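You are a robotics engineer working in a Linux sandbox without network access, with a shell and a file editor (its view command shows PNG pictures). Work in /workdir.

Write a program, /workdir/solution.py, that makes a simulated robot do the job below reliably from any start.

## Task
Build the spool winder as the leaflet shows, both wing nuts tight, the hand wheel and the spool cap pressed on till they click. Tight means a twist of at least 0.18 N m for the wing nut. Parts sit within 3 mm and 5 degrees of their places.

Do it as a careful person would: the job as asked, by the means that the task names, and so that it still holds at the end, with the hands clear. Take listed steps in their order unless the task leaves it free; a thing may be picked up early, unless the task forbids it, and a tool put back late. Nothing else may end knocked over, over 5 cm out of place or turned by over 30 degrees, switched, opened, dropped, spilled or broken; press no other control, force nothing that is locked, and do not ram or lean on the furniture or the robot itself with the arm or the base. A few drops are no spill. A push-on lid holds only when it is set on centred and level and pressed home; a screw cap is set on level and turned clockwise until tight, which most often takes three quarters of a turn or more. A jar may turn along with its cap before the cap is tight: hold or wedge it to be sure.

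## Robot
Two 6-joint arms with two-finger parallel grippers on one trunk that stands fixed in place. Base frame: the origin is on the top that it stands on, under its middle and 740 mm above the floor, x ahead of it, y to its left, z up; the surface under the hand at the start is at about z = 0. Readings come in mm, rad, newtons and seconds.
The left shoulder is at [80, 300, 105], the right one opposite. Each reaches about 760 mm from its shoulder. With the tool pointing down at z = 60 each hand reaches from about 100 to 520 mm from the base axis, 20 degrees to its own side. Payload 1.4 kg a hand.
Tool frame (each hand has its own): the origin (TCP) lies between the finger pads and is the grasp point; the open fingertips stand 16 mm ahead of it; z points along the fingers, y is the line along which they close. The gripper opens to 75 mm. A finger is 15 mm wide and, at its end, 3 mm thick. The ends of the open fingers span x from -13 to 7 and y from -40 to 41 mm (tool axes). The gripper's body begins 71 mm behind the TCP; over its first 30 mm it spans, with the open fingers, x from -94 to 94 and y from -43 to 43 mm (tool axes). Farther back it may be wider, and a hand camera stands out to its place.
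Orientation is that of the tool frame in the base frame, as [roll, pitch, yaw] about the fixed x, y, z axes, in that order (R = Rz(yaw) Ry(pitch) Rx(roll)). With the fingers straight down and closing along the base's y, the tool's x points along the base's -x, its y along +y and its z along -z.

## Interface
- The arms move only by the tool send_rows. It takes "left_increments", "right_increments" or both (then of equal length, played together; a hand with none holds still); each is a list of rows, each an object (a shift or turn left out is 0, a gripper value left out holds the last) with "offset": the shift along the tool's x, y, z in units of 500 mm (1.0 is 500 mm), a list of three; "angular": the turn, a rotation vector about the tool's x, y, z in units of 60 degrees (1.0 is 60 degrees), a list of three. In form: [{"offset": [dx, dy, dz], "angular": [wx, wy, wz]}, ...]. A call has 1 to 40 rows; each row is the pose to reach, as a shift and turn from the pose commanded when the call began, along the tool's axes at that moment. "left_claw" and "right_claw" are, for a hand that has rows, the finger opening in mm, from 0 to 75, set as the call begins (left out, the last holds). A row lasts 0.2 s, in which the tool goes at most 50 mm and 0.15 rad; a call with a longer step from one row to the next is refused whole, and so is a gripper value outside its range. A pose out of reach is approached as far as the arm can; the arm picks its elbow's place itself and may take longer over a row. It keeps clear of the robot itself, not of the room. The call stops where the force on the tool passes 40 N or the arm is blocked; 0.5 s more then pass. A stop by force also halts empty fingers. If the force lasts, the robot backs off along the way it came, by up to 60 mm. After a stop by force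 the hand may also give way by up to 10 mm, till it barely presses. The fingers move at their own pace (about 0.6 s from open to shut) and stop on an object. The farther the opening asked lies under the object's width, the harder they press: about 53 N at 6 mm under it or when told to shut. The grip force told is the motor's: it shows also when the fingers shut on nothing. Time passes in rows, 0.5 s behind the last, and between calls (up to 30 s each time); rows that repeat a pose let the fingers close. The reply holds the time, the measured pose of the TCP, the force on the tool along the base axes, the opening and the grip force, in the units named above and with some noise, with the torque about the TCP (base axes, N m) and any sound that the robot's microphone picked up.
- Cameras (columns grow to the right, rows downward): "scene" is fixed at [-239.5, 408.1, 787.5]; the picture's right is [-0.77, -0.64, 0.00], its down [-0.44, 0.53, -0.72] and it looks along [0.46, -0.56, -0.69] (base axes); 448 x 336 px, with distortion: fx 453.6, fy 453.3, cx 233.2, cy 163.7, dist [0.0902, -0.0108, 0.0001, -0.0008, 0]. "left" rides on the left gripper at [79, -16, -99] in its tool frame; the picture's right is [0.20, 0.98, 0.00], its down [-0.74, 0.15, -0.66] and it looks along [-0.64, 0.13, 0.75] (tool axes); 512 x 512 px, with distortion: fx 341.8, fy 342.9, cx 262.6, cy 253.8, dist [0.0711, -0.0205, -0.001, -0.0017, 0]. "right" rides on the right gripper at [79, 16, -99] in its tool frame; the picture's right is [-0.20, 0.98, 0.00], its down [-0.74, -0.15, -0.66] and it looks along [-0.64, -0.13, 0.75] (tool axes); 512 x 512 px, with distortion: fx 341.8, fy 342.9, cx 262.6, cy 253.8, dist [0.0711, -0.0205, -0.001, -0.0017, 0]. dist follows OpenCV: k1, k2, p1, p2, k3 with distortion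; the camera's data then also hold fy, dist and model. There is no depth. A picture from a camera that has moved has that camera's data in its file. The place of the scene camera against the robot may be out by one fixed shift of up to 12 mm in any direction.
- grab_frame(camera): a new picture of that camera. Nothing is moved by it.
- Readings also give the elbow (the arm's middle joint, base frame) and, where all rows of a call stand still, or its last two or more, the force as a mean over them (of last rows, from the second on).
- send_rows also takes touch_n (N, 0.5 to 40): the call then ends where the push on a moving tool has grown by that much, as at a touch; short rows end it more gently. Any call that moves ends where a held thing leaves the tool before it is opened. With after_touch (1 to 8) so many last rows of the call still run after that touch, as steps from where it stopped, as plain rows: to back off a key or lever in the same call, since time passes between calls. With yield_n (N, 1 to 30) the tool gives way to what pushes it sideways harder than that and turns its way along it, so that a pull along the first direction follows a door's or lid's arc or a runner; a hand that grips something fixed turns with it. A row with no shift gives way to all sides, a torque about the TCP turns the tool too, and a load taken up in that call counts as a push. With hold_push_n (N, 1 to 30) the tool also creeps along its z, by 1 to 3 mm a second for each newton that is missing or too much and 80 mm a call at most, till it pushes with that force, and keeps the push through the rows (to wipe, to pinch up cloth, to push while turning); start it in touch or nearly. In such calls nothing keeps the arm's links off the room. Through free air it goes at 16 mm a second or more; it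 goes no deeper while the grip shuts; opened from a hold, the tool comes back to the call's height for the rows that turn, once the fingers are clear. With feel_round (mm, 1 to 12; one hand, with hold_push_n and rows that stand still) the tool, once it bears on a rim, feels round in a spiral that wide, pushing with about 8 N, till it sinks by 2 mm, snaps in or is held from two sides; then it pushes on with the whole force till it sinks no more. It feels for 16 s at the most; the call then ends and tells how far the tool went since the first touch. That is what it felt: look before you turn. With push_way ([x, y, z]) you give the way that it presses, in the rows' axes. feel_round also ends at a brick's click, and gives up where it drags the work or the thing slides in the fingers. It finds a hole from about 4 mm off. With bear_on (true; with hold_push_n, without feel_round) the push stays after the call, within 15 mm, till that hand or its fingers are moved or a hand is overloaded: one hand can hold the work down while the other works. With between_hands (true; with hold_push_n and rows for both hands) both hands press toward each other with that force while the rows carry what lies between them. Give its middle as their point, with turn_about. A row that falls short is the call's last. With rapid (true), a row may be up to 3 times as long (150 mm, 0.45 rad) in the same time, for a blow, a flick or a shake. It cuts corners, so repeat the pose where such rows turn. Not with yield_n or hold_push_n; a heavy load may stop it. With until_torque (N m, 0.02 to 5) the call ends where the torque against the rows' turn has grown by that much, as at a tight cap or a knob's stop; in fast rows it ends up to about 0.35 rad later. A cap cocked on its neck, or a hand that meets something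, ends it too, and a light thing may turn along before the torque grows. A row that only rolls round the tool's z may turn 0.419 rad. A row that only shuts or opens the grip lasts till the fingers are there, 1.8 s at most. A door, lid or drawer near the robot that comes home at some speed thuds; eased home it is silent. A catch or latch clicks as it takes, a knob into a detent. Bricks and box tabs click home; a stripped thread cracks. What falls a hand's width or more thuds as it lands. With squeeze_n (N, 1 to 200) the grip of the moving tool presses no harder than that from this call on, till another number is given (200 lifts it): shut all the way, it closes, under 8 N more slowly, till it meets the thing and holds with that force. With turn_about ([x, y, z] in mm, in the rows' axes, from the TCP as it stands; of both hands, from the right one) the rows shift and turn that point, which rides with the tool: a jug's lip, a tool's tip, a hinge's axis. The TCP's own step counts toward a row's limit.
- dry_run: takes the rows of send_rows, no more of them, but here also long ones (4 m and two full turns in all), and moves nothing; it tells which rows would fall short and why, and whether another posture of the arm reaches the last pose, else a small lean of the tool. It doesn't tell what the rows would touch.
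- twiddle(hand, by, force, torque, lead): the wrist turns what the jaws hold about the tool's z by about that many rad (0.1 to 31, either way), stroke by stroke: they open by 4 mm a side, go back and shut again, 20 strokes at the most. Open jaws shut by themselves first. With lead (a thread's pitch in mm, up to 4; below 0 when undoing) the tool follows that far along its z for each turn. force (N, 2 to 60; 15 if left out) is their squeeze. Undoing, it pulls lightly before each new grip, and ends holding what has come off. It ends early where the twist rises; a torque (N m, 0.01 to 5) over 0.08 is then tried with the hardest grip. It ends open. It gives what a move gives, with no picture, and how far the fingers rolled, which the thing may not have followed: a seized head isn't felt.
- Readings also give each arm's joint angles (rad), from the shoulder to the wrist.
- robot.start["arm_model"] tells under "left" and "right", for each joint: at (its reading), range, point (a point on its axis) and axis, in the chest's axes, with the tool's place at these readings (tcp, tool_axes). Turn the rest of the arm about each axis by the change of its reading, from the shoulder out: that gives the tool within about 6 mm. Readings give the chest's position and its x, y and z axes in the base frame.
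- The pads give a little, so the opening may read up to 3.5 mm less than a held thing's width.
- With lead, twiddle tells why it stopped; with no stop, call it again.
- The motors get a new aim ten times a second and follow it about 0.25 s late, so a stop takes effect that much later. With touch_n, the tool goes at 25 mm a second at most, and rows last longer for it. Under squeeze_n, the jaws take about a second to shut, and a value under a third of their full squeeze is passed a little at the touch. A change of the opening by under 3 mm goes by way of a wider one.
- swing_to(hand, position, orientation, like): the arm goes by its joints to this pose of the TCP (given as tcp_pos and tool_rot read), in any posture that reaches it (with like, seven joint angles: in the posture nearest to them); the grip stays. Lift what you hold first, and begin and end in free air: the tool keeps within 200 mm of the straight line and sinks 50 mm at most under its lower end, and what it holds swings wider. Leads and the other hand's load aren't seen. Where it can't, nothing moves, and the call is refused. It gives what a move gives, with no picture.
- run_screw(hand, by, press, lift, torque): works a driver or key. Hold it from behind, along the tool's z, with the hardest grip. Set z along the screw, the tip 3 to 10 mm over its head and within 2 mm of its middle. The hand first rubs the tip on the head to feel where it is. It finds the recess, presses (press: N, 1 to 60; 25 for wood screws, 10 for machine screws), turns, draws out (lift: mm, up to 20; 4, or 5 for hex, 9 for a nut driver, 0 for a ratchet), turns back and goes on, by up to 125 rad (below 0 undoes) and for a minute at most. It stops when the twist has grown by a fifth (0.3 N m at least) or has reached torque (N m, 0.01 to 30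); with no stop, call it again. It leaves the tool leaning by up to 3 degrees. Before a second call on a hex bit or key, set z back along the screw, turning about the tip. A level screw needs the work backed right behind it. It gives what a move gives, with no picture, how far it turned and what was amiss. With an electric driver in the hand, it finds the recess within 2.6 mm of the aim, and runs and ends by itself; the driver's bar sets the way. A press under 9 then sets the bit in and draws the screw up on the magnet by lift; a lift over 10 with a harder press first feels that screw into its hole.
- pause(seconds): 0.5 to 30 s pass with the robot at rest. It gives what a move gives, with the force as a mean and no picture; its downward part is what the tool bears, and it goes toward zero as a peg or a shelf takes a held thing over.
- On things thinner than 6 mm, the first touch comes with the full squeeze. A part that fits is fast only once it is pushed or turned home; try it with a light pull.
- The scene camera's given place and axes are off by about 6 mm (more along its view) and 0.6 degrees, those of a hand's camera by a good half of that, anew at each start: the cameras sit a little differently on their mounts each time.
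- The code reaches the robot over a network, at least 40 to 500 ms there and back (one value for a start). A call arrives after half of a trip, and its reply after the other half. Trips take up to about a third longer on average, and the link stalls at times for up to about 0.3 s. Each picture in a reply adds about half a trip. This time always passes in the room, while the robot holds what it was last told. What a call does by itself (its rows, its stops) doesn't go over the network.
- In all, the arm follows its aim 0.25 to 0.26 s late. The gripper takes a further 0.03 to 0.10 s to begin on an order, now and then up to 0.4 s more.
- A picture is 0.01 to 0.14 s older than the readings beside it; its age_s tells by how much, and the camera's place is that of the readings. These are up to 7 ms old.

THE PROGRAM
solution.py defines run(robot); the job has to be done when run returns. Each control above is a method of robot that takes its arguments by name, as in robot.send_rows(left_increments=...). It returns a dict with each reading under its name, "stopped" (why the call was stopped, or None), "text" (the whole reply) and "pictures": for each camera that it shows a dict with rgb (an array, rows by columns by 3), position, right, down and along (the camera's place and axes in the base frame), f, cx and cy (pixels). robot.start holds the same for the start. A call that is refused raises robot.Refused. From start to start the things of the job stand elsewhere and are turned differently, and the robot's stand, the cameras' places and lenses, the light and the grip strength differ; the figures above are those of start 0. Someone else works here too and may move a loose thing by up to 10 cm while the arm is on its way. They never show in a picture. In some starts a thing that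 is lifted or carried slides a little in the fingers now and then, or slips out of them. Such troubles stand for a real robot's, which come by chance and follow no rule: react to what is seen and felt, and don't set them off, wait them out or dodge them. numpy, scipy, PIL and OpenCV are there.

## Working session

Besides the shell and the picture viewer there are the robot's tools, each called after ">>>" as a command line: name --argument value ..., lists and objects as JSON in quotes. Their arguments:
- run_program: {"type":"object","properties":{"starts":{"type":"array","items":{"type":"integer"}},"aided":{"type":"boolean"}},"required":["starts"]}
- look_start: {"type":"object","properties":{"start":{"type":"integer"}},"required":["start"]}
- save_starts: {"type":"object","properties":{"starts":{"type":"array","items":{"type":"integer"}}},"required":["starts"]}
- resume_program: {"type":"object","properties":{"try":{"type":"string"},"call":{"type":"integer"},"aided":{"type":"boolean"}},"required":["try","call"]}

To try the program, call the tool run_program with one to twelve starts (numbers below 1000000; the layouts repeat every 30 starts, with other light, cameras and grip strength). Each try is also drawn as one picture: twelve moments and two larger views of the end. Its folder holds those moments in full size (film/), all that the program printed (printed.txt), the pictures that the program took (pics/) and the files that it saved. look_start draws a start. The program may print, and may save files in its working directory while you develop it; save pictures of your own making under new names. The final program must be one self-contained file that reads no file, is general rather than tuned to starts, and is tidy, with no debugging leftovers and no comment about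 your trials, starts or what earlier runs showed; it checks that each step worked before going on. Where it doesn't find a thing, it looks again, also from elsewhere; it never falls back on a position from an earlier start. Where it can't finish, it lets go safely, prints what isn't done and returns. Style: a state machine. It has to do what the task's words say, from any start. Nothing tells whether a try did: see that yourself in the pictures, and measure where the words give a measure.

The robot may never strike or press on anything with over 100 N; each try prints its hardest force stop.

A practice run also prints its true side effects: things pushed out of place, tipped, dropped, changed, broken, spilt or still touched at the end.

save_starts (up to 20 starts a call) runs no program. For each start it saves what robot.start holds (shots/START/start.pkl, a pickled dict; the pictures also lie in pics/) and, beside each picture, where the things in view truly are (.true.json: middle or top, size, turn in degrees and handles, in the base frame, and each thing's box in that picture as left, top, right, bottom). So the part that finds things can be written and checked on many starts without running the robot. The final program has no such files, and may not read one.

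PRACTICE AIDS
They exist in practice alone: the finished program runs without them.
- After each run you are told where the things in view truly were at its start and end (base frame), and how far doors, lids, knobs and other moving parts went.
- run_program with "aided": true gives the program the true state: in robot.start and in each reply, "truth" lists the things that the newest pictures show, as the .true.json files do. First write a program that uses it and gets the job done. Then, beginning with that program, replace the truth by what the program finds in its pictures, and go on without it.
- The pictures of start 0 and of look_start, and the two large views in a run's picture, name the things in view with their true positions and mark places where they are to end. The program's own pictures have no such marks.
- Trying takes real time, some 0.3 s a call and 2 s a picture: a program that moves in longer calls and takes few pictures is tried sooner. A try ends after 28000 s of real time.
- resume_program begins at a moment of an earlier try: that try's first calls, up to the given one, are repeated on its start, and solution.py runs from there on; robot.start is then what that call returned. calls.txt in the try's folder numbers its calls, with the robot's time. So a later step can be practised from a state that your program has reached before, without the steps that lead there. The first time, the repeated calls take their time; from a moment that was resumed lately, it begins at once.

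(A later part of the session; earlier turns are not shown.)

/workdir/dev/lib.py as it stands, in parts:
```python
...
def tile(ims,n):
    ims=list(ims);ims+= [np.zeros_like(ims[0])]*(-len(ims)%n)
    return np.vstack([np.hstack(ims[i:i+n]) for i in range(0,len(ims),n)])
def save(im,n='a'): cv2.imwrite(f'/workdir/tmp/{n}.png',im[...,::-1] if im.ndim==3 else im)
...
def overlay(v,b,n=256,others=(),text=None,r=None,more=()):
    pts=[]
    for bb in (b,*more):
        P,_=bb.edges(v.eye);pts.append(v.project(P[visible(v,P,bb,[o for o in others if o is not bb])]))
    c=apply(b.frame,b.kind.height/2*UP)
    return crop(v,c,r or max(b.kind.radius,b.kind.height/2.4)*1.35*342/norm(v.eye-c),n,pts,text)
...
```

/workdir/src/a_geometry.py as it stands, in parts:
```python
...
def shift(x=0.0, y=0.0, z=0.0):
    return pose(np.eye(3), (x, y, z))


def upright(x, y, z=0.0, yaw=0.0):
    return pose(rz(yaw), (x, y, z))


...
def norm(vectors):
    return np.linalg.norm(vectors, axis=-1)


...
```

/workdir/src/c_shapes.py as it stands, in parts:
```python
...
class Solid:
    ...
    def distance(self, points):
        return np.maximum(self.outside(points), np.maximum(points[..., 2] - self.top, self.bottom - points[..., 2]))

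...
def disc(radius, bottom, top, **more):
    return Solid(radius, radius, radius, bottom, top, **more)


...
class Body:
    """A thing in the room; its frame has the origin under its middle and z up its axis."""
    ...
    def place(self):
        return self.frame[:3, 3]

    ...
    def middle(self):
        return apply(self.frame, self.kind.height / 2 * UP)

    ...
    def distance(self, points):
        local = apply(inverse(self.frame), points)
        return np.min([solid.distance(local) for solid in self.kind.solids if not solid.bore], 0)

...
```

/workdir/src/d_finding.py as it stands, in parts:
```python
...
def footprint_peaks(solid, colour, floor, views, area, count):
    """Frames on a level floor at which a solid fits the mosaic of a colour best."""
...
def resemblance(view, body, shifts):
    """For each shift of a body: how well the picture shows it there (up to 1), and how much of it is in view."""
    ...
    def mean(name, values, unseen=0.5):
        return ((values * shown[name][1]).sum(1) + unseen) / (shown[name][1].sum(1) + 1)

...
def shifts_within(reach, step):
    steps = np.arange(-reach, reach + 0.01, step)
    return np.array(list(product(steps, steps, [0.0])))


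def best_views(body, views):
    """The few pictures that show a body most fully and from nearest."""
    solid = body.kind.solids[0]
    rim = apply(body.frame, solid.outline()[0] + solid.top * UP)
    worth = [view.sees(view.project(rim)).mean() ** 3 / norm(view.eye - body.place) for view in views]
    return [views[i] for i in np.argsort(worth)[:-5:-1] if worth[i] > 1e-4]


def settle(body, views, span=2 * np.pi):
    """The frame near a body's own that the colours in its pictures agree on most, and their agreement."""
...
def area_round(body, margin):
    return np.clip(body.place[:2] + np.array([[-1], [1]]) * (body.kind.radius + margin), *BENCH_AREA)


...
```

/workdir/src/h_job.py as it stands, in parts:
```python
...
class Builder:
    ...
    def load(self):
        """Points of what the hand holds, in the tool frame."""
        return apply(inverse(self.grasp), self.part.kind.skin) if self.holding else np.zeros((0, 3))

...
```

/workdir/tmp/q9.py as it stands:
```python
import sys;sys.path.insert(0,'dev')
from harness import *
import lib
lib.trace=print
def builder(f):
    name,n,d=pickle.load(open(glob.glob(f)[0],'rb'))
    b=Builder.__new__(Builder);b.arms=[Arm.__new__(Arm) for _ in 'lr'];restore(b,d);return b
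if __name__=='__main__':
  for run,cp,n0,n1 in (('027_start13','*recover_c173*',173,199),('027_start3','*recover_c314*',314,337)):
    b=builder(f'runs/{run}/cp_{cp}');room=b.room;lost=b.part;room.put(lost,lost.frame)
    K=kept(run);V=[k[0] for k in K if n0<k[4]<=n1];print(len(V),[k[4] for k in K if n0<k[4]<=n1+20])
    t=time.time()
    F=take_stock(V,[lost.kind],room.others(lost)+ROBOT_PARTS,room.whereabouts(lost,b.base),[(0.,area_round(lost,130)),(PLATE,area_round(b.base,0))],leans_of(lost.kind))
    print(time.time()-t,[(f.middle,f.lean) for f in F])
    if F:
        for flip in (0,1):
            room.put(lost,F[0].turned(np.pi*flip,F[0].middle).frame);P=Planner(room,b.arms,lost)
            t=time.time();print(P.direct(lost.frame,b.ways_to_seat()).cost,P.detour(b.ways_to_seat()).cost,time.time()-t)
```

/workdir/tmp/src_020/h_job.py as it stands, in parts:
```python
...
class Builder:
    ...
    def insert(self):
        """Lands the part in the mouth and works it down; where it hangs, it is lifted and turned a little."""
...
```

```bash
cd /workdir && cp tmp/searches.pkl tmp/searches_old.pkl && sed -i 's/03\[2-8\]_start/039_start/' tmp/y1.py && python3 tmp/y1.py && (python3 tmp/y3.py 0 > tmp/o0.txt & python3 tmp/y3.py 1 > tmp/o1.txt; wait; sort -n tmp/o0.txt tmp/o1.txt)
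```

```text
43
Counter({'axle': 43})
Still running in the background as job /tmp/bash_jobs.1000/6ee57c8de27f (pid 13770).
```

```bash
cat /tmp/bash_jobs.1000/6ee57c8de27f/stdout /tmp/bash_jobs.1000/6ee57c8de27f/stderr
```

```text
43
Counter({'axle': 43})
0 039_start125 105 axle OK  [ 376. -171.    4.] 90 0.80 rival 0.26 | [375.0, -170.0, 4.0] 90 off 58 47s
1 039_start125 137 axle OK  [ 351. -200.    4.] 90 0.75 rival 0.29 | [349.0, -200.0, 4.0] 90 off 18 45s
2 039_start125 239 axle OK  [349. -19.  18.] 90 0.43 rival 0.27 | [350.0, -18.0, 18.0] 90 off 13 48s
3 039_start125 280 axle OK  [245. -49.   4.] 90 0.64 rival 0.32 | [244.0, -49.0, 4.0] 90 off 6 38s
4 039_start125 472 axle none | [230.0, -250.0, 11.0] 118 off 70 33s
5 039_start126 232 axle OK  [ 322. -566.   17.] 0 0.41 rival 0.41 | [321.0, -563.0, 17.0] 0 off 67 38s
6 039_start126 287 axle OK  [ 272. -584.   21.] 0 9.00 rival 0.00 | [272.0, -583.0, 21.0] 0 off 23 0s
7 039_start126 340 axle OK  [ 323. -640.    4.] 90 0.98 rival 0.40 | [322.0, -640.0, 4.0] 90 off 105 36s
8 039_start126 370 axle OK  [ 367. -500.    4.] 90 0.72 rival 0.42 | [366.0, -498.0, 4.0] 90 off 2 38s
9 039_start126 597 axle OK  [ 345. -391.   18.] 90 0.36 rival 0.29 | [346.0, -390.0, 18.0] 90 off 18 51s
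10 039_start128 135 axle OK  [366. -14.  18.] 90 0.64 rival 0.26 | [368.0, -12.0, 18.0] 90 off 36 51s
11 039_start128 178 axle OK  [241. -91.   4.] 90 0.76 rival 0.32 | [241.0, -89.0, 4.0] 90 off 11 37s
12 039_start128 226 axle OK  [250. 117.   4.] 90 0.74 rival 0.33 | [250.0, 119.0, 4.0] 90 off 19 39s
13 039_start128 454 axle none | [379.0, -51.0, 31.0] 0 off 36 50s
14 039_start129 105 axle OK  [ 312. -291.    4.] 90 0.76 rival 0.29 | [311.0, -289.0, 4.0] 90 off 76 35s
15 039_start129 135 axle OK  [ 264. -291.    4.] 90 0.77 rival 0.33 | [263.0, -290.0, 4.0] 90 off 2 27s
16 039_start129 204 axle OK  [ 245. -322.    4.] 90 0.76 rival 0.28 | [245.0, -320.0, 4.0] 90 off 37 30s
17 039_start129 234 axle OK  [ 249. -351.    4.] 90 0.84 rival 0.29 | [248.0, -350.0, 4.0] 90 off 12 14s
18 039_start129 434 axle BAD [375. -80.  18.] 90 0.38 rival 0.30 | [190.0, -343.0, 31.0] 0 off 34 16s
19 039_start130 135 axle OK  [326. -23.  18.] 90 0.79 rival 0.26 | [325.0, -26.0, 18.0] 90 off 42 34s
20 039_start130 204 axle OK  [ 309. -202.    4.] 90 0.66 rival 0.27 | [309.0, -201.0, 4.0] 90 off 92 38s
21 039_start130 292 axle OK  [ 287. -236.    4.] 90 0.70 rival 0.29 | [285.0, -236.0, 4.0] 90 off 106 43s
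22 039_start130 325 axle OK  [ 249. -102.    4.] 90 0.83 rival 0.32 | [247.0, -102.0, 4.0] 90 off 10 39s
23 039_start130 400 axle OK  [ 250. -215.   21.] 0 9.00 rival 0.00 | [249.0, -215.0, 21.0] 0 off 21 0s
24 039_start132 137 axle OK  [384.  37.  18.] 90 0.43 rival 0.24 | [383.0, 37.0, 18.0] 90 off 24 39s
25 039_start132 202 axle OK  [ 153. -170.   21.] 0 9.00 rival 0.00 | [152.0, -171.0, 21.0] 0 off 46 0s
26 039_start132 255 axle BAD [ 153. -171.   21.] 0 9.00 rival 0.00 | [151.0, -185.0, 18.0] 90 off 60 0s
27 039_start132 319 axle OK  [345. -29.  18.] 90 0.51 rival 0.28 | [343.0, -31.0, 18.0] 90 off 8 43s
28 039_start132 559 axle none | [361.0, -61.0, 18.0] 90 off 14 36s
29 039_start134 263 axle OK  [ 355. -297.   31.] 0 0.35 rival 0.26 | [355.0, -296.0, 31.0] 0 off 33 35s
30 039_start134 489 axle OK  [ 330. -306.   18.] 90 0.52 rival 0.27 | [328.0, -307.0, 18.0] 90 off 18 42s
31 039_start136 136 axle OK  [ 340. -151.   18.] 90 0.42 rival 0.30 | [339.0, -153.0, 18.0] 90 off 21 47s
32 039_start136 209 axle BAD [ 279. -415.   21.] 0 9.00 rival 0.00 | [279.0, -426.0, 19.0] 82 off 67 0s
33 039_start136 431 axle BAD [ 354. -296.   31.] 0 0.36 rival 0.29 | [229.0, -398.0, 4.0] 90 off 150 47s
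34 039_start136 620 axle BAD [ 425. -164.   12.] 90 0.31 rival 0.31 | [353.0, -294.0, 31.0] 0 off 121 28s
35 039_start137 102 axle OK  [ 353. -458.    4.] 90 0.69 rival 0.31 | [350.0, -456.0, 4.0] 90 off 83 41s
36 039_start139 263 axle none | [255.0, -172.0, 31.0] 0 off 117 38s
37 039_start140 263 axle none | [276.0, 25.0, 31.0] 0 off 69 44s
38 039_start143 133 axle OK  [ 353. -160.   18.] 90 0.64 rival 0.30 | [352.0, -159.0, 18.0] 90 off 10 41s
39 039_start143 174 axle OK  [ 401. -271.    4.] 90 0.88 rival 0.27 | [400.0, -271.0, 4.0] 90 off 21 49s
40 039_start143 229 axle OK  [ 304. -378.    4.] 90 0.83 rival 0.30 | [301.0, -377.0, 4.0] 90 off 65 46s
41 039_start143 259 axle OK  [ 349. -450.    4.] 90 0.76 rival 0.30 | [347.0, -449.0, 4.0] 90 off 14 32s
42 039_start143 358 axle OK  [ 336. -244.   18.] 90 0.76 rival 0.29 | [336.0, -243.0, 18.0] 90 off 1 48s
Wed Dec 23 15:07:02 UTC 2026
```

```bash
cd /workdir && cat > tmp/w1.py <<'EOF'
import sys;sys.path.insert(0,'tmp')
from q9 import *
S=pickle.load(open('tmp/searches.pkl','rb'))
def load_case(i,n=5):
    d,_,name,cp,files,guess,T=S[i];V=[]
    for f in files[:n]:
        v=pickle.load(open(f,'rb'))[0];v.rgb=cv2.imdecode(v.rgb,-1);v.clear=cv2.imdecode(v.clear,-1);V.append(v)
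    return V,T
if __name__=='__main__':
  ims=[]
  for i in (13,18,29,33,36,37):
    V,T=load_case(i);t=[t for t in T if abs(t['centre'][2]-31)<1][-1]
    b=Body(AXLE,upright(*t['centre'][:2],14,0))
    fr,sc=settle(b,V);b2=Body(AXLE,fr);BV=best_views(b2,V)
    sh=[fit(v,b2,(3,3,0,0,0,.05),search=shifts_within(2,.5))[1] for v in BV]
    pk=footprint_peaks(AXLE.solids[0],'steel',14.0,V,area_round(b,90),48)
    dd=[norm(p[:2,3]-b.place[:2]) for p in pk]
    print(i,t['centre'],'settle',fr[:3,3],round(sc,2),np.round(sh,2),[round(resemblance(v,b2,np.zeros((1,3)))[0][0],2) for v in BV],'peaks',len(pk),np.argmin(dd) if dd else None,min(dd or [0]))
    row=[overlay(v,b2,200,r=60,text=str(i)) for v in BV[:4]];ims+=row+[np.zeros((200,200,3),'u1')]*(4-len(row))
  save(tile(ims,8))
EOF
python3 tmp/w1.py
```

```text
13 [379.0, -51.0, 31.0] settle [380. -53.  14.] 0.27 [0.79 0.7  0.95] [np.float64(0.26), np.float64(0.33), np.float64(0.2)] peaks 42 2 3.8347098977628082
18 [190.0, -343.0, 31.0] settle [ 190. -347.   14.] 0.2 [0.75 0.65 0.84 0.89] [np.float64(0.27), np.float64(0.29), np.float64(0.06), np.float64(0.1)] peaks 31 10 6.6109757222364545
29 [355.0, -296.0, 31.0] settle [ 355. -297.   14.] 0.35 [0.87 0.82] [np.float64(0.71), np.float64(-0.01)] peaks 41 0 1.790251378996813
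33 [353.0, -294.0, 31.0] settle [ 354. -298.   14.] 0.37 [0.86 0.24] [np.float64(0.62), np.float64(0.13)] peaks 46 2 1.790251378996813
36 [255.0, -172.0, 31.0] settle [ 243. -164.   14.] 0.2 [0.41 0.52 0.74] [np.float64(0.35), np.float64(0.12), np.float64(0.11)] peaks 36 0 9.257699498255507
37 [276.0, 25.0, 31.0] settle [282.  25.  14.] 0.2 [0.51 0.48 0.52 0.43] [np.float64(0.31), np.float64(0.28), np.float64(0.28), np.float64(-0.17)] peaks 27 1 6.534906273237594
```

View /workdir/tmp/a.png

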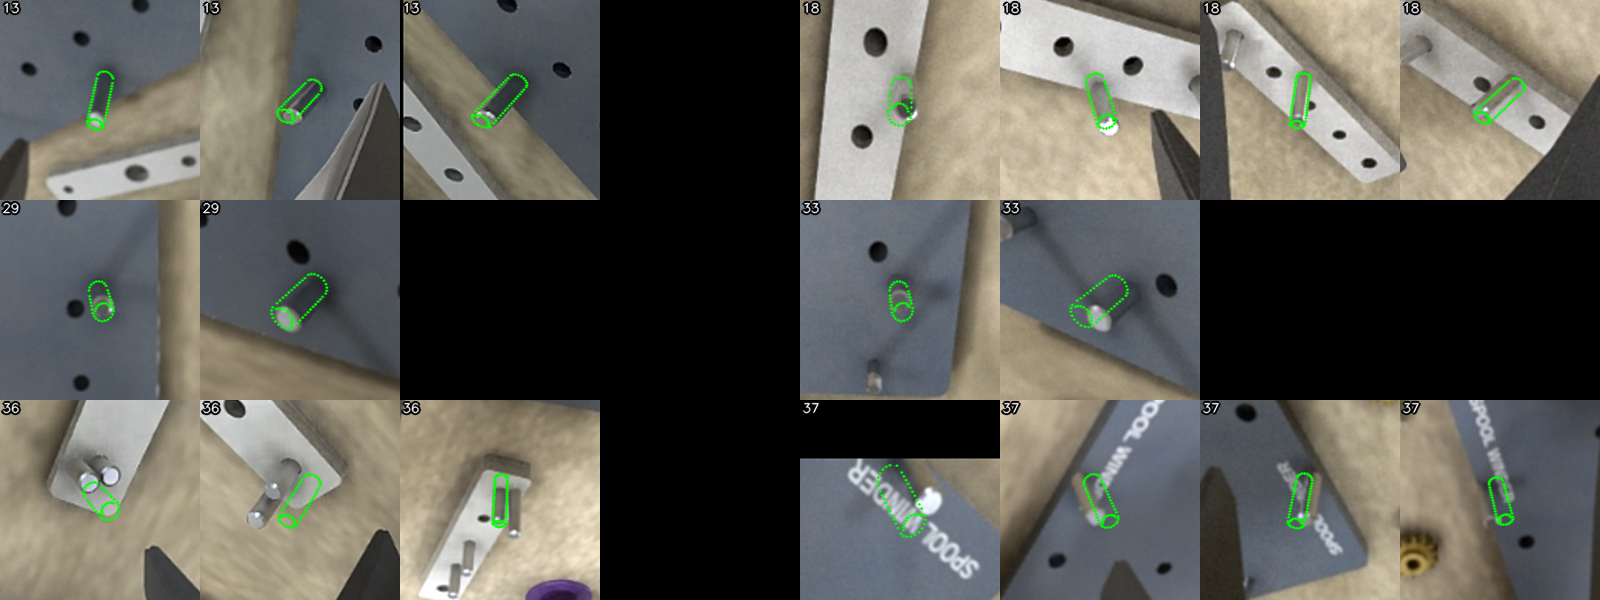

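```bash
cd /workdir && sed -n 1,332p src/c_shapes.py
```

```text
# ---------------------------------------------------------------- the parts


@dataclass(frozen=True)
class Solid:
    """An upright prism over a rounded rectangle; a bore is only its mouth, at `top`."""
    half_x: float
    half_y: float
    corner: float
    bottom: float
    top: float
    x: float = 0.0
    y: float = 0.0
    chamfer: float = 0.0
    colour: str = ""
    bore: bool = False
    crisp: bool = True

    def outside(self, points):
        """Distance of points from the outline, seen from above; negative inside."""
        gap = np.abs(points[..., :2] - (self.x, self.y)) - (self.half_x - self.corner, self.half_y - self.corner)
        dx, dy = gap[..., 0], gap[..., 1]
        return np.hypot(np.maximum(dx, 0), np.maximum(dy, 0)) + np.minimum(np.maximum(dx, dy), 0) - self.corner

    def distance(self, points):
        return np.maximum(self.outside(points), np.maximum(points[..., 2] - self.top, self.bottom - points[..., 2]))

    @lru_cache(maxsize=None)
    def outline(self):
        """Points round the outline at z = 0, and their outward normals."""
        points, normals = [], []
        inner = np.array([self.half_x - self.corner, self.half_y - self.corner, 0])
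        count = int(np.clip(1.3 * self.corner, 5, 16)) if self.corner > 1.5 else 0
        corners = [inner * signs for signs in ((1, 1, 0), (-1, 1, 0), (-1, -1, 0), (1, -1, 0), (1, 1, 0))]
        for quarter in range(4):
            for i in range(count):
                normals.append(rz((quarter + (i + 0.5) / count) * np.pi / 2)[:, 0])
                points.append(corners[quarter] + self.corner * normals[-1])
            side = corners[quarter + 1] - corners[quarter]
            steps = int(2.5 * np.sqrt(norm(side)))
            for i in range(steps):
                normals.append(rz((quarter + 1) * np.pi / 2)[:, 0])
                points.append(corners[quarter] + self.corner * normals[-1] + side * (i + 0.5) / steps)
        return np.array(points) + (self.x, self.y, 0), np.array(normals)


def disc(radius, bottom, top, **more):
    return Solid(radius, radius, radius, bottom, top, **more)


def bore(radius, level, x=0.0, y=0.0):
    return disc(radius, level, level, x=x, y=y, bore=True)


@dataclass(frozen=True, eq=False)
class Kind:
    name: str
    colour: str
    solids: tuple
    period: float = 0.0     # turn after which it looks the same; 0 if it is round
    teeth: int = 0

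    @cached_property
    def height(self):
        return max(solid.top for solid in self.solids)

    @cached_property
    def radius(self):
        return max(norm(solid.outline()[0]).max() for solid in self.solids)

    @cached_property
    def deck(self):
        """The height of its top, if it is a plate on which a part may come to rest; else 0."""
        return self.solids[0].top * (self.radius > 50)

    @cached_property
    def skin(self):
        """Points round the lower and upper rims of its solids."""
        return np.vstack([solid.outline()[0][::3] + level * UP
                          for solid in self.solids if not solid.bore for level in (solid.bottom, solid.top)])


PLATE, ROW = 14.0, 18.0
AXLE_X, STUD_X, POST_Y = (-56.0, -16.0, 18.0, 52.0), (-100.0, 100.0), -38.0
HOLDER_X, SPARE_HOLE_X = (-31.0, 1.0, 33.0, 65.0), -65.0

BASE = Kind("base", "slate", (
    Solid(114.8, 53.8, 6, 0, PLATE), bore(5.05, PLATE, 0, POST_Y), *(bore(4.05, PLATE, x, ROW) for x in AXLE_X),
    *(disc(2.8, PLATE, 44.8, x=x, y=ROW, chamfer=0.9, colour="steel") for x in STUD_X)), period=2 * np.pi)
LETTERING = Solid(34, 3.5, 0, PLATE, PLATE, -65, -40.5)
HOLDER = Kind("axle holder", "white", (
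    Solid(82.9, 15.9, 4, 0, 14), bore(5.45, 14, SPARE_HOLE_X), *(bore(4.5, 14, x) for x in HOLDER_X)), period=np.pi)
AXLE = Kind("axle", "steel", (disc(3.95, 0, 34, chamfer=1),))
CRANK = Kind("crank gear", "red", (
    disc(27.5, 0, 10, crisp=False), disc(6.9, 10, 25), Solid(4.6, 4.6, 0, 25, 36, chamfer=0.4)),
    period=np.pi / 2, teeth=26)
SMALL_IDLER = Kind("small idler", "yellow", (
    disc(15.5, 0, 10, crisp=False), disc(8.1, 10.2, 14.7, chamfer=0.4), bore(4.3, 14.7), bore(4.3, 0)), teeth=14)
LARGE_IDLER = Kind("large idler", "green", (
    disc(21.5, 0, 10, crisp=False), disc(8.1, 10.2, 14.7, chamfer=0.4), bore(4.3, 14.7), bore(4.3, 0)), teeth=20)
SPINDLE = Kind("spindle gear", "blue", (
    disc(15.5, 0, 10, crisp=False), disc(6.9, 10, 58.8, chamfer=1), disc(4, 58.8, 66.7, chamfer=1)), teeth=14)
PILLAR = Kind("pillar", "white", (disc(8, 0, 15.5, chamfer=0.4), bore(3.3, 15.5)))
BRIDGE = Kind("bridge", "white", (
    Solid(110.7, 12.85, 4, 0, 7.9), *(bore(3.35, 7.9, x) for x in STUD_X),
    *(bore(r, 7.9, x) for r, x in zip((7.6, 4.6, 4.6, 7.6), AXLE_X)),
    Solid(3, 9, 0, 7, 7.91, x=-79, colour="red", crisp=False)), period=2 * np.pi)
NUT = Kind("wing nut", "steel", (
    disc(6.9, 0, 7, chamfer=1.3), bore(3.35, 7), bore(3.35, 0),
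    *(Solid(half, 1.6, 0, low, high, x=side * x, crisp=False) for side in (-1, 1)
      for half, low, high, x in ((2, 3, 7, 9), (3, 7, 11, 10.6), (2.4, 11, 15.5, 12.9)))), period=np.pi)
COLLAR = Kind("collar", "orange", (disc(18, 0, 7.5, chamfer=0.4), bore(7.55, 7.5)))
WHEEL = Kind("hand wheel", "dark", (
    disc(28.1, 11.5, 18.8, chamfer=0.6), disc(12, 0, 11.5, crisp=False),
    disc(6.25, 18.8, 41, x=19, chamfer=1, colour="red"),
    *(bore(5.5, 18.8, 18 * np.cos(a), 18 * np.sin(a)) for a in np.arange(1, 6) * np.pi / 3)), period=2 * np.pi)
SPOOL = Kind("spool", "purple", (
    disc(28.9, 24.2, 25.8, chamfer=0.3), disc(28.9, 0, 1.6), disc(15, 1.6, 24.2, crisp=False), bore(7.6, 25.8)))
CAP = Kind("spool cap", "blue", (disc(12.8, 0, 13, chamfer=1.1), bore(4.3, 0)))
POST = Kind("guide post", "green", (
    disc(7.9, 9.8, 47, chamfer=0.4), disc(4.7, 0, 9.8), disc(2.95, 47, 64, chamfer=0.8, colour="steel")))
ROLLER = Kind("guide roller", "yellow", (disc(11, 0, 13.5, chamfer=0.4), bore(3.3, 13.5)))


@dataclass(frozen=True)
class Fall:
    """How a part may lie after a fall, and its width at the level where the fingers then take it.

    `rests` gives, for each lean in degrees, a lean at which it can be let go to come to rest more upright.
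    """
    rests: dict
    width: float
    level: float
    roll: float = 0.0


FALLS = {AXLE: Fall({90: 0}, 8, 25), CRANK: Fall({131: 50}, 55, 5), SPINDLE: Fall({100: 15}, 14, 27),
         SMALL_IDLER: Fall({90: 20, 180: 92}, 31, 5), LARGE_IDLER: Fall({90: 20, 180: 91}, 43, 5),
         PILLAR: Fall({90: 12}, 16, 8), NUT: Fall({90: 8, 123: 37}, 30, 13, np.pi / 2), COLLAR: Fall({90: 20}, 36, 4),
         WHEEL: Fall({152: 58}, 56, 15, np.pi), SPOOL: Fall({90: 20}, 58, 22), CAP: Fall({90: 15, 180: 93}, 26, 7),
         POST: Fall({90: 0}, 16, 30), ROLLER: Fall({90: 15}, 22, 7)}
REVERSIBLE = AXLE, PILLAR, COLLAR, SPOOL, ROLLER


def leans_of(kind):
    """The leans, in degrees, at which a thing can rest on the bench."""
    return (0, *FALLS[kind].rests) if kind in FALLS else (0,)


@lru_cache(maxsize=None)
def lying(kind, lean):
    """The frame of a part that leans towards x by so many degrees and touches the bench, its middle over the origin."""
    if not lean:
        return np.eye(4)
    axes = ry(lean * DEG) @ rz(FALLS[kind].roll)
    return pose(axes, (-kind.height / 2 * axes[0, 2], 0, -(kind.skin @ axes[2]).min()))


@dataclass(eq=False)
class Body:
    """A thing in the room; its frame has the origin under its middle and z up its axis."""
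    kind: Kind
    frame: np.ndarray

    @property
    def place(self):
        return self.frame[:3, 3]

    @property
    def middle(self):
        return apply(self.frame, self.kind.height / 2 * UP)

    @property
    def lean(self):
        return min(leans_of(self.kind), key=lambda lean: abs(np.cos(lean * DEG) - self.frame[2, 2]))

    @property
    def floor(self):
        """The level of what it rests on: the bench, the loose bridge, or the holder or the base."""
        lowest = apply(self.frame, self.kind.skin)[:, 2].min()
        return min((0.0, BRIDGE.deck, PLATE), key=lambda level: abs(level + 1 - lowest))

    @property
    def core(self):
        """Points within the space that it takes up."""
        spine = apply(self.frame, np.outer((0.2, 0.5, 0.8), self.kind.height * UP)) * (1, 1, 0)
        return np.vstack([spine + (self.floor + level) * UP for level in ((9,) if self.floor else (3, 14))])

    def turned(self, turn, pivot):
        return Body(self.kind, pose(rz(turn), pivot) @ shift(*-pivot) @ self.frame)

    def guises(self):
        """The frames in which a fallen part would look just as it does."""
        turns = ANY_TURN if self.lean == 180 else (0, np.pi) if self.lean and self.kind in REVERSIBLE else (0,)
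        return [self.turned(turn, self.middle).frame for turn in turns]

    def distance(self, points):
        local = apply(inverse(self.frame), points)
        return np.min([solid.distance(local) for solid in self.kind.solids if not solid.bore], 0)

    def hides(self, points, eye, margin):
        """Which points are behind this body, grown by the margin."""
        inward = inverse(self.frame)
        points, eye = apply(inward, points), apply(inward, eye)
        hidden = np.zeros(len(points), bool)
        rise = eye[2] - points[:, 2] + 1e-9
        for solid in self.kind.solids:
            if not solid.bore:
                enter = np.clip((solid.bottom - margin - points[:, 2]) / rise, 0, 1)
                leave = np.clip((solid.top + margin - solid.chamfer * (margin < 0) - points[:, 2]) / rise, 0, 1)
                way = eye[:2] - points[:, :2]
                nearest = (((solid.x, solid.y) - points[:, :2]) * way).sum(1) / ((way * way).sum(1) + 1e-9)
                nearest = np.clip(nearest, np.minimum(enter, leave), np.maximum(enter, leave))
                crossing = points[:, :2] + np.array([enter, nearest, leave])[..., None] * way
                hidden |= (enter != leave) & (solid.outside(crossing).min(0) < margin)
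        return hidden

    def edges(self, eye):
        """Points and directions of the edges that face the eye."""
        eye = apply(inverse(self.frame), eye)
        points, tangents = [], []
        for solid in self.kind.solids:
            if not solid.crisp:
                continue
            rim, normals = solid.outline()
            along = np.cross(UP, normals)
            facing = ((eye - rim) * normals).sum(1)
            inset = np.where(facing > 0, 1, facing + eye[2] - solid.top < 0)[:, None] * solid.chamfer
            points.append(rim - inset * normals + (solid.top - solid.chamfer + inset) * UP)
            tangents.append(along)
            if solid.bore:
                continue
            front = facing * (solid.top - solid.bottom) > 1.2 * norm(eye - rim)
            points.append(rim[front] + solid.bottom * UP)
            tangents.append(along[front])
            towards = (eye - (solid.x, solid.y, 0)) * (1, 1, 0)
            if solid.corner == solid.half_x and norm(towards) > 1.5 * solid.corner:
                count = int(0.7 * (solid.top - solid.bottom) * norm(towards) / norm(eye))
                levels = np.linspace(solid.bottom, solid.top - solid.chamfer, count + 2)[1:-1, None] * UP
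                for angle in np.arccos(solid.corner / norm(towards)) * np.array([1, -1]):
                    points.append((solid.x, solid.y, 0) + solid.corner * rz(angle) @ unit(towards) + levels)
                    tangents.append(np.tile(np.sign(angle) * UP, (count, 1)))
        return apply(self.frame, np.vstack(points)), np.vstack(tangents) @ self.frame[:3, :3].T


def visible(view, points, body, others):
    seen = view.sees(view.project(points)) & ~body.hides(points, view.eye, -0.3)
    sight = unit(body.place - view.eye)
    for other in others:
        size = body.kind.radius + body.kind.height + other.kind.radius + other.kind.height
        if norm(np.cross(other.place - view.eye, sight)) < size:
            seen &= ~other.hides(points, view.eye, 1.0) | (other.distance(points) < 1.0)
    return seen


def fit(view, body, spread, others=(), axes=np.eye(3), search=np.zeros((1, 3))):
    """Moves a body's frame onto its edges in a picture; also gives the share of edges that were found.

    It first takes the best of the shifts in `search`; `spread` tells how far it may then
    shift along, and turn about, each of the given axes.
    """
    image = view.light()
    middle = apply(body.frame, min(body.kind.height / 2, 15) * UP)
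    about = pose(axes, middle)
    stiffness = np.maximum(spread, 1e-6) ** -2.0
    start, change, moved, share = np.zeros(6), np.zeros(6), body, 0.0
    for reach in (0, 3, 2, 2):
        points, tangents = moved.edges(view.eye)
        seen = visible(view, points, moved, others)
        if seen.sum() < 8:
            return body.frame, 0.0
        points = points[seen]
        pixels, normals = edge_normals(view, points, tangents[seen])
        push = ((view.project(points + 0.01 * np.eye(3)[:, None]) - pixels) * normals).sum(2).T / 0.01
        slopes = np.hstack([push @ axes, np.cross(points - middle, push) @ axes])
        if reach:
            offset, contrast = find_edges(image, pixels, normals, reach)
            trust = ramp(contrast, 0, 0.2) ** 2 / (1 + (2 * offset / reach) ** 2) ** 2
            change += np.linalg.solve((slopes.T * trust) @ slopes + np.diag(stiffness),
                                      slopes.T @ (trust * offset) - stiffness * change)
            share = np.mean((np.abs(offset) < 1.0) & (contrast > 0.08))
        else:
            offsets = search @ slopes[:, :3].T
            far = np.ceil(np.abs(offsets).max()) + 1
            profiles = np.tanh(edge_profiles(image, pixels, normals, far) / 0.4)
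            support = profiles[np.arange(len(points)), np.round(2 * (offsets + far) + 1).astype(int)].mean(1)
            start[:3] = search[np.argmax(support * (1 - 0.01 * norm(search)))]
        moved = Body(body.kind, about @ twist(start + change) @ inverse(about) @ body.frame)
    return moved.frame, share


def fit_held(view, body, resting, odds):
    """Like fit, for a body in the fingers; it is taken to have slid or swung there if that is better by `odds`."""
    axes = rz(yaw_of(view.tool @ pose(rz(np.pi / 2))) - np.pi / 2)
    spread = np.array([1, 0.4, 0.1 if resting else 0.4, 0.003, 0.006, 0.05 * (body.kind in (BRIDGE, WHEEL))])
    pads, search = pose(axes, apply(view.tool, 10 * UP)), np.outer(np.arange(-5, 5.1, 0.5), (1, 0, 0))
    still = fit(view, body, spread, axes=axes, search=search)
    spread[4] = 0.04
    if not resting:
        spread[[0, 2]], search = (0.3, 2), np.outer(np.arange(1, -np.clip(body.kind.height / 2.5, 5, 15), -0.5), UP)
    swung = max((fit(view, Body(body.kind, pads @ pose(ry(angle)) @ inverse(pads) @ body.frame), spread,
                     axes=axes, search=search) for angle in np.array([0, -5, 5, -10, 10, -15, 15]) * DEG),
                key=lambda result: result[1])
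    return swung if swung[1] > still[1] + odds else still


def track(view, body, pivot, others):
    """Like fit, for a large flat body that may also have slid a little or turned about a pivot."""
    spread = (2, 2, 0.4, 0.001, 0.001, 0.01)
    best = fit(view, body, spread, others, search=shifts_within(3, 0.5))
    for turn in sorted(np.arange(-12, 12.1, 1.5) * DEG, key=abs):
        if best[1] < 0.6:
            turned = body.turned(turn, pivot)
            turned.frame, _ = fit(view, turned, spread, others, search=shifts_within(10, 1))
            best = max(best, fit(view, turned, spread, others), key=lambda result: result[1])
    return best


def joined(whole, kind, seat):
    """The kind that results when a part is added at a seat; what can turn is taken as a blurred disc."""
    solids = []
    for solid in kind.solids:
        if solid.bore and not solid.top:
            continue
        if kind is not BRIDGE and not solid.corner:
            solid = disc(norm(solid.outline()[0]).max(), solid.bottom, solid.top, crisp=False)
        x, y, z = apply(seat, (solid.x, solid.y, 0))
        solids.append(replace(solid, x=x, y=y, bottom=solid.bottom + z, top=solid.top + z,
                              colour=solid.colour or kind.colour))
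    return replace(whole, solids=whole.solids + tuple(solids))
```

```bash
cd /workdir && cat > tmp/w2.py <<'EOF'
import sys;sys.path.insert(0,'tmp')
from w1 import *
def standing(floor,views,area,others):
    for frame in footprint_peaks(disc(4,34,34),'white',floor,views,area,8):
        body=Body(AXLE,frame)
        fits=[fit(v,body,(3,3,0,0,0,0),others,search=shifts_within(3,.5)) for v in best_views(body,views)]
        if len(fits)>1:
            P=np.array([f[:3,3] for f,_ in fits]);m=np.median(P,0)
            yield np.mean([s for _,s in fits]),np.median(norm(P-m)),len(fits),Body(AXLE,shift(*m))
sel=[int(x) for x in sys.argv[1:]]
for i in sel:
    d,n,name,cp,files,guess,T=S[i];V,T=load_case(i);b=builder(cp);room=b.room
    lost=b.lost if b.lost and b.lost.kind.name==name else [x for x in room.bodies if x.kind.name==name][-1]
    if guess is not None: room.put(lost,shift(*guess-lost.place)@lost.frame)
    others=room.others(lost);t=time.time()
    floors=[(0.,area_round(lost,130))]+[(x.kind.deck,area_round(x,0)) for x in others if x.kind.deck]
    H=[h for fl,ar in floors for h in standing(fl,V,ar,[])]
    H=[h for h in H if min(o.distance(h[3].core).min() for o in others)>1.3]
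    tt=[t_ for t_ in T if all(norm(x.middle-t_['centre'])>4 for x in others if x.kind is AXLE) and b.base.distance(np.array(t_['centre']))>-1]
    print(i,tt[-1]['centre'] if tt else '',tt[-1]['tilt'] if tt else '','|',*['%.2f d%.1f n%d %s;'%(s,dd,n,x.middle.round()) for s,dd,n,x in sorted(H,key=lambda h:-h[0])[:4]],'%.0fs'%(time.time()-t),flush=True)
EOF
(python3 tmp/w2.py 13 18 29 33 0 2 7 9 > tmp/o0.txt & python3 tmp/w2.py 36 37 5 34 10 14 19 28 > tmp/o1.txt; wait; cat tmp/o0.txt tmp/o1.txt)
```

```text
13 [379.0, -51.0, 31.0] 0 | 0.80 d0.8 n3 [378. -52.  31.]; 0.77 d4.0 n3 [382. -51.  25.]; 0.63 d1.9 n2 [ 369. -212.   31.]; 0.60 d1.3 n2 [349.  29.  31.]; 1s
18 [190.0, -343.0, 31.0] 0 | 0.58 d1.9 n4 [ 191. -350.   31.]; 0.56 d0.6 n2 [ 176. -304.   17.]; 0.52 d2.2 n2 [ 166. -306.   31.]; 0.49 d1.0 n2 [ 182. -295.   31.]; 1s
29 [355.0, -296.0, 31.0] 0 | 0.47 d1.2 n3 [ 341. -218.   31.]; 0.44 d3.3 n2 [ 344. -412.   31.]; 0.37 d3.1 n2 [ 276. -540.   31.]; 0.36 d0.8 n2 [ 441. -359.   31.]; 1s
33 [229.0, -398.0, 4.0] 90 | 0.60 d1.0 n3 [ 351. -175.   31.]; 0.56 d1.8 n3 [ 341. -325.   31.]; 0.48 d0.5 n2 [ 428. -352.   17.]; 0.47 d1.2 n2 [ 538. -172.   25.]; 1s
0 [375.0, -170.0, 4.0] 90 | 0.54 d2.4 n2 [ 257. -308.   31.]; 0.47 d2.2 n3 [ 372. -173.   17.]; 0.47 d0.9 n3 [ 541. -145.   25.]; 0.46 d1.0 n2 [ 251. -231.   31.]; 1s
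2 [350.0, -18.0, 18.0] 90 | 0.67 d0.9 n2 [353.  26.  31.]; 0.55 d0.9 n2 [ 564. -133.   25.]; 0.50 d0.6 n2 [ 556. -139.   25.]; 0.43 d0.4 n2 [ 535. -155.   25.]; 1s
7 [322.0, -640.0, 4.0] 90 | 0.60 d0.6 n2 [ 365. -432.   31.]; 0.54 d1.0 n3 [ 319. -624.   17.]; 0.50 d0.4 n2 [ 441. -421.   25.]; 0.41 d2.8 n3 [ 321. -621.   31.]; 1s
9 [346.0, -390.0, 18.0] 90 | 0.55 d1.4 n3 [ 364. -431.   31.]; 0.46 d0.7 n2 [ 539. -473.   25.]; 0.40 d0.6 n2 [ 465. -395.   25.]; 0.39 d3.1 n2 [ 525. -420.   25.]; 1s
36 [255.0, -172.0, 31.0] 0 | 0.72 d0.6 n3 [ 254. -171.   31.]; 0.55 d2.5 n3 [284. -53.  31.]; 0.51 d2.0 n3 [ 260. -163.   31.]; 0.48 d1.0 n3 [ 244. -166.   31.]; 1s
37 [276.0, 25.0, 31.0] 0 | 0.67 d0.5 n4 [276.  24.  31.]; 0.34 d1.4 n3 [401.  53.  25.]; 0.33 d4.1 n2 [130. -77.  31.]; 0.30 d1.9 n2 [402.  96.  31.]; 0s
5 [321.0, -563.0, 17.0] 0 | 0.93 d0.4 n2 [ 320. -562.   17.]; 0.67 d2.2 n2 [ 319. -555.   31.]; 0.62 d1.5 n2 [ 365. -433.   31.]; 0.33 d1.8 n3 [ 450. -470.   17.]; 0s
34 [353.0, -294.0, 31.0] 0 | 0.91 d0.5 n2 [ 353. -293.   31.]; 0.90 d1.2 n2 [ 357. -292.   25.]; 0.64 d0.2 n2 [ 243. -329.   17.]; 0.32 d0.9 n2 [ 249. -403.   31.]; 1s
10 [368.0, -12.0, 18.0] 90 | 0.58 d1.5 n2 [ 373. -208.   31.]; 0.51 d2.0 n2 [ 383. -182.   31.]; 0.47 d2.2 n3 [441.  45.  31.]; 0.43 d0.6 n2 [434. -81.  17.]; 1s
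14 [311.0, -289.0, 4.0] 90 | 0.48 d1.3 n3 [ 400. -165.   17.]; 0.46 d2.1 n3 [ 401. -129.   17.]; 0.46 d1.1 n3 [ 398. -167.   31.]; 0.45 d0.4 n2 [ 184. -338.   31.]; 1s
19 [325.0, -26.0, 18.0] 90 | 0.42 d2.7 n2 [ 267. -222.   31.]; 0.42 d1.3 n3 [ 263. -177.   31.]; 0.41 d0.5 n2 [542. -95.  25.]; 0.39 d1.3 n2 [ 247. -206.   31.]; 1s
28 [361.0, -61.0, 18.0] 90 | 0.60 d0.9 n2 [348.  13.  31.]; 0.56 d1.0 n2 [352.  51.  31.]; 0.46 d1.6 n2 [287.  84.  31.]; 0.45 d0.9 n3 [359.  94.  31.]; 0s
```

```bash
cd /workdir && awk '$1>=136 && $1<=260' runs/039_start128/out.txt | cut -c1-220 | grep -v "hit axle" | head -70; grep -n -E "^ *(18[6-9]|19[0-2])\b" runs/039_start128/calls.txt | cut -c1-250
```

```text
 136   217 == axle right [381.17  -4.39  17.9 ] lean 90 cost 4.0 tilt 46 -44 turn 58 FERRY [ 250. -100.]
 140   234 seen axle [-4.54 -2.67  0.  ] turn 2.2 0.76
 142   238 closed 6.6 off [-0.2  -0.23 -1.45]
 145   247    in hand [ 4.76 -0.04  0.55] [  0.   -10.15  -0.  ] 0.67
 145   247       TRUE [ 124.47 -106.21    6.  ] yaw 143.0 tilt 1 | mine [ 118.98 -112.17   10.84]
 147   250 set down [ 0.24  2.28 13.07] [-2.5, 1.8, 8.5]
 151   254 == axle right [ 250. -100.    0.] lean 0 cost 0.2 tilt 10 10 turn 60 
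 156   264 seen axle [ 4.49  5.15 -0.  ] turn 0.0 0.24
 156   264 SETBACK approach the axle is not where it was
 178   297 found axle [228.22 -80.3    3.9 ] lean 90 moved [-21.78  19.7    3.9 ]
 180   345 == axle left [ 253.88 -102.6     3.9 ] lean 90 cost 5.1 tilt 46 -44 turn -32 FERRY [250. 100.]
 184   355 seen axle [4.84 4.18 0.  ] turn 5.4 0.5
 186   360 closed 6.4 off [0.34 0.14 0.34]
 189   368    in hand [ 4.39  0.08 -7.31] [-0.01 -9.2   0.  ] 0.78
 189   368       TRUE [ -78.55 -105.67   11.  ] yaw -138.0 tilt 0 | mine [ -82.92 -101.24    1.44]
 190   370   !! send_rows stopped in row 3 (left hand): the force on the tool passed its limit at 40 N (the readings are from after the stop); the commanded pose is now the measured one ['stopped in row 3 (left hand): th
 190   370 SETBACK set_down stopped in row 3 (left hand): the force on the tool passed its limit at 40 N (the readings are from after the stop); the commanded pose is now the measured one
 196   380    in hand [0.07 0.08 0.  ] [-0.   -0.01 -0.  ] 0.62
 196   380       TRUE [ -78.55 -105.67   20.  ] yaw -137.0 tilt 9 | mine [ -79.43 -102.46   10.07]
 197   384 set down [-0.26 -0.27  4.55] [-0.6, 0.0, 3.3]
 199   387 == axle left [250. 100.   0.] lean 0 cost 0.2 tilt 10 10 turn -30 
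 203   397 seen axle [ 0.3  -3.99 -0.  ] turn 0.0 0.09
 203   397 SETBACK approach the axle is not where it was
 226   436 found axle [246.81 100.86   3.9 ] lean 90 moved [-3.19  0.86  3.9 ]
 228   488 == axle left [246.81 100.86   3.9 ] lean 90 cost 5.5 tilt -36 54 turn 88 FERRY [350. 150.]
 232   495 seen axle [ 2.03 -0.7   0.  ] turn 4.2 0.6
 234   500 closed 6.6 off [-0.24  0.3   0.19]
 237   508    in hand [1.65 0.22 0.41] [ 0.01 -0.02  0.  ] 0.86
 237   508       TRUE [-124.8    -4.84    9.  ] yaw 128.0 tilt 1 | mine [-126.63   -1.33    7.67]
 238   512 set down [-0.51 -0.22 -1.4 ] [-0.5, 1.4, -1.0]
 240   515 == axle left [350. 150.   0.] lean 0 cost 0.2 tilt 10 10 turn 75 
 244   522 seen axle [-0.55 -2.04 -0.  ] turn 0.0 0.81
 246   527 closed 6.6 off [ 0.69 -0.71  0.18]
 249   532    in hand [ 0.81  0.12 -0.1 ] [ 0.02 -0.07  0.  ] 0.88
 249   532       TRUE [-0.73 -2.01 23.  ] yaw 115.0 tilt 0 | mine [ 0.09 -0.17 23.2 ]
 249   532    base [ 0.84 -0.87  0.41] yaw -0.34 z 0.71 0.93
 251   535    base [ 0.38  0.09 -0.28] yaw -0.08 z 0.40 0.91
 251   535    miss [-1.47  0.25  0.  ] gap 4.32
 253   538    base [0.34 0.37 0.16] yaw 0.14 z 0.58 0.9
 253   538    miss [ 0.77 -0.3   0.  ] gap 4.28
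 255   541    base [0.32 0.25 0.07] yaw 0.02 z 0.65 0.91
 255   541    miss [ 0.14 -0.42  0.  ] gap 4.02
 256   543 landed -1.3 [-0.2, 1.1, 1.2]
 257   545    sunk [0.4  0.72 0.37] [1.1, -1.3, 0.4]
 258   547    pressed 4 [ 0.95 -0.07 -1.21] [0.8, 0.5, 3.4] False
186:186 359.8 s send_rows
187:187 361.2 s send_rows
188:188 368.1 s send_rows
189:189 368.3 s grab_frame
190:190 369.6 s send_rows
191:191 370.4 s send_rows
192:192 373.5 s send_rows
```

```bash
cd /workdir && grep -h -A3 "set down" runs/039_start*/out.txt | cut -c1-150 | grep -v "hit axle" | head -120
```

```text
 116   256 set down [ 0.18  0.53 -0.13] [-0.1, -0.2, 0.7]
 137   305 found axle [ 335.55 -200.45    3.9 ] lean 90 moved [-31.45  -0.45   0.  ]
--
 152   381 set down [ 0.93 -0.83  5.36] [-0.4, -0.1, 1.2]
 155   396 == axle left [250. -50.   0.] lean 0 cost 0.2 tilt 10 10 turn 75 
 159   405 seen axle [ 1.41 -2.5  -0.  ] turn 0.0 0.82
 161   411 closed 6.7 off [-0.99  1.31 -1.68]
--
 250   629 set down [-0.27 -0.96  0.73] [-0.3, 0.7, -0.3]
 252   632 == axle right [250. -50.   0.] lean 0 cost 0.2 tilt 10 10 turn 60 
 256   642 seen axle [ 3.12 -4.88  0.  ] turn 0.0 0.34
 256   642 SETBACK approach the axle is not where it was
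--
 292   771 set down [ 0.28 -0.18 -1.16] [0.6, 0.8, -0.5]
 295   781 == axle right [200.  50.   0.] lean 0 cost 0.2 tilt 10 10 turn -60 
 299   791 seen axle [-0.56 -1.54 -0.  ] turn 0.0 0.89
 301   796 closed 6.7 off [1.01 0.06 0.04]
--
 351   674 set down [-0.46 -0.04 -0.18] [0.3, -0.7, 0.0]
 370   702 found axle [ 350.55 -499.95    3.9 ] lean 90 moved [-16.45   0.05   0.  ]
 371   734 == axle right [ 384.55 -499.95    3.9 ] lean 90 cost 3.3 tilt 46 -44 turn 160 FERRY [ 250. -300.]
--
 381   764 set down [0.32 2.16 3.63] [0.4, 0.0, 2.2]
 383   767 == axle right [ 250. -300.    0.] lean 0 cost 0.2 tilt 10 10 turn 165 
 387   775 seen axle [-2.07  0.56 -0.  ] turn 0.0 0.68
 391   780 closed 6.6 off [-0.43 -0.56 -0.64]
--
 608  1223 set down [0.05 1.58 1.73] [-0.2, 0.2, 0.6]
 610  1226 == axle right [ 250. -300.    0.] lean 0 cost 0.2 tilt 10 10 turn 150 
 614  1235 seen axle [2.77 4.91 0.  ] turn 0.0 0.45
 614  1235 SETBACK approach the axle is not where it was
--
 147   250 set down [ 0.24  2.28 13.07] [-2.5, 1.8, 8.5]
 151   254 == axle right [ 250. -100.    0.] lean 0 cost 0.2 tilt 10 10 turn 60 
 156   264 seen axle [ 4.49  5.15 -0.  ] turn 0.0 0.24
 156   264 SETBACK approach the axle is not where it was
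--
 197   384 set down [-0.26 -0.27  4.55] [-0.6, 0.0, 3.3]
 199   387 == axle left [250. 100.   0.] lean 0 cost 0.2 tilt 10 10 turn -30 
 203   397 seen axle [ 0.3  -3.99 -0.  ] turn 0.0 0.09
 203   397 SETBACK approach the axle is not where it was
--
 238   512 set down [-0.51 -0.22 -1.4 ] [-0.5, 1.4, -1.0]
 240   515 == axle left [350. 150.   0.] lean 0 cost 0.2 tilt 10 10 turn 75 
 244   522 seen axle [-0.55 -2.04 -0.  ] turn 0.0 0.81
 246   527 closed 6.6 off [ 0.69 -0.71  0.18]
--
 116   228 set down [-2.93  0.53  0.03] [-0.7, 0.3, 1.9]
 135   260 found axle [ 275.09 -279.91    3.9 ] lean 90 moved [13.07  8.07  0.  ]
 136   292 == axle right [ 275.09 -279.91    3.9 ] lean 90 cost 3.9 tilt 46 -44 turn 47 FERRY [ 250. -200.]
--
 149   324 set down [-0.19 -0.75 -2.37] [-0.5, 0.7, -1.2]
 151   328 == axle right [ 250. -200.    0.] lean 0 cost 0.2 tilt 10 10 turn 45 
 155   339 seen axle [ 2.12 -4.69 -0.  ] turn 0.0 0.57
 155   339 == axle right [ 252.12 -204.69   -0.  ] lean 0 cost 0.2 tilt 10 10 turn 45 
--
 215   510 set down [-0.31  0.86 -0.16] [1.1, -0.2, 1.7]
 234   546 found axle [ 261.05 -337.95    3.9 ] lean 90 moved [23.07 24.07  0.  ]
 235   569 == axle right [ 261.05 -337.95    3.9 ] lean 90 cost 4.1 tilt 46 -44 turn 152 FERRY [ 250. -350.]
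--
 246   605 set down [-0.6   0.58 -2.44] [-0.2, 0.5, -0.7]
 248   608 == axle right [ 250. -350.    0.] lean 0 cost 0.2 tilt 10 10 turn -150 
 252   619 seen axle [-0.98  4.69  0.  ] turn 0.0 0.68
 252   619 == axle right [ 249.02 -345.31    0.  ] lean 0 cost 0.2 tilt 10 10 turn -150 
--
 147   287 set down [-0.3  -1.19  0.13] [-0.4, -2.0, 1.2]
 150   301 == axle right [250.  50.   0.] lean 0 cost 0.2 tilt 10 10 turn -75 
 154   310 seen axle [ 1.82  1.21 -0.  ] turn 0.0 0.94
 156   316 closed 6.8 off [-0.48  0.31 -0.1 ]
--
 304   688 set down [-1.63 -1.36  0.11] [-0.8, -0.2, 0.9]
 325   736 found axle [ 238.01 -113.99    3.9 ] lean 90 moved [ 0.03 -1.97  0.  ]
 326   768 == axle right [262.05 -89.95   3.9 ] lean 90 cost 4.5 tilt 46 -44 turn 49 FERRY [150. -50.]
--
 341   803 set down [-1.74 -0.05 -0.2 ] [-0.1, -0.7, 0.0]
 344   812 == axle left [150. -50.   0.] lean 0 cost 0.2 tilt 10 10 turn 75 
 348   822 seen axle [-4.43  0.91 -0.  ] turn 0.0 0.66
 349   830 == axle right [145.57 -49.09  -0.  ] lean 0 cost 0.2 tilt 10 10 turn 15 
--
 149   255 set down [-0.98 -1.55  1.59] [1.1, -0.1, 0.8]
 151   258 == axle left [300. 200.   0.] lean 0 cost 0.2 tilt 10 10 turn -15 
 155   268 seen axle [-2.65 -3.4  -0.  ] turn 0.0 0.85
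 155   268 == axle left [297.35 196.6   -0.  ] lean 0 cost 0.2 tilt 10 10 turn -15 
--
 330   601 set down [ 0.48 -1.11  0.14] [0.0, 0.2, 0.7]
 332   604 == axle right [ 250. -150.    0.] lean 0 cost 0.2 tilt 10 10 turn 60 
 336   613 seen axle [ 1.67 -5.15 -0.  ] turn 0.0 0.89
 336   613 == axle right [ 251.67 -155.15   -0.  ] lean 0 cost 0.2 tilt 10 10 turn 60 
--
 570  1052 set down [-0.39 -0.88 -0.98] [1.0, -0.5, 0.4]
 572  1055 == axle right [ 250. -150.    0.] lean 0 cost 0.2 tilt 10 10 turn 60 
 576  1063 seen axle [-0.47 -4.68  0.  ] turn 0.0 0.6
 576  1063 == axle right [ 249.53 -154.68    0.  ] lean 0 cost 0.2 tilt 10 10 turn 60 
--
 148   261 set down [ 0.14 -1.87  2.66] [1.6, 0.8, 0.0]
 151   271 == axle right [350.   0.   0.] lean 0 cost 0.2 tilt 10 10 turn -45 
 155   280 seen axle [-0.14 -2.48 -0.  ] turn 0.0 0.94
 157   285 closed 6.5 off [-0.83  0.83 -0.44]
--
 442   825 set down [-0.27  0.92 -0.35] [-0.6, -0.1, -0.7]
 444   828 == axle right [ 350. -450.    0.] lean 0 cost 0.2 tilt 10 10 turn 135 
 448   836 seen axle [ 1.51 -0.89 -0.  ] turn 0.0 0.72
 450   841 closed 6.7 off [-1.47  0.6   0.55]
--
 143   324 set down [ 0.56  0.62 -0.44] [0.5, 0.2, 0.2]
 146   332 END todo 19 cpu 167 wall 1084
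--
 144   227 set down [ 1.84 -2.77 17.52] [-1.3, -2.7, 6.9]
 146   230 == axle right [ 400. -250.    0.] lean 0 cost 0.2 tilt 10 10 turn -165 
 150   240 seen axle [ 0.59 -1.12 -0.  ] turn 0.0 0.23
 150   240 SETBACK approach the axle is not where it was
--
 240   493 set down [-0.73  0.31  0.08] [1.2, 0.2, 0.3]
 259   518 found axle [ 334.05 -449.95    3.9 ] lean 90 moved [1.05 0.05 0.  ]
 260   548 == axle right [ 368.05 -449.95    3.9 ] lean 90 cost 4.1 tilt 46 -44 turn 111 FERRY [ 200. -500.]
--
 270   577 set down [-0.16  1.61 -0.73] [0.7, 0.3, 0.5]
 272   580 == axle right [ 200. -500.    0.] lean 0 cost 0.2 tilt 10 10 turn -180 
 276   589 seen axle [0.98 3.96 0.  ] turn 0.0 0.85
 276   589 == axle right [ 200.98 -496.04    0.  ] lean 0 cost 0.2 tilt 10 10 turn -180 
```

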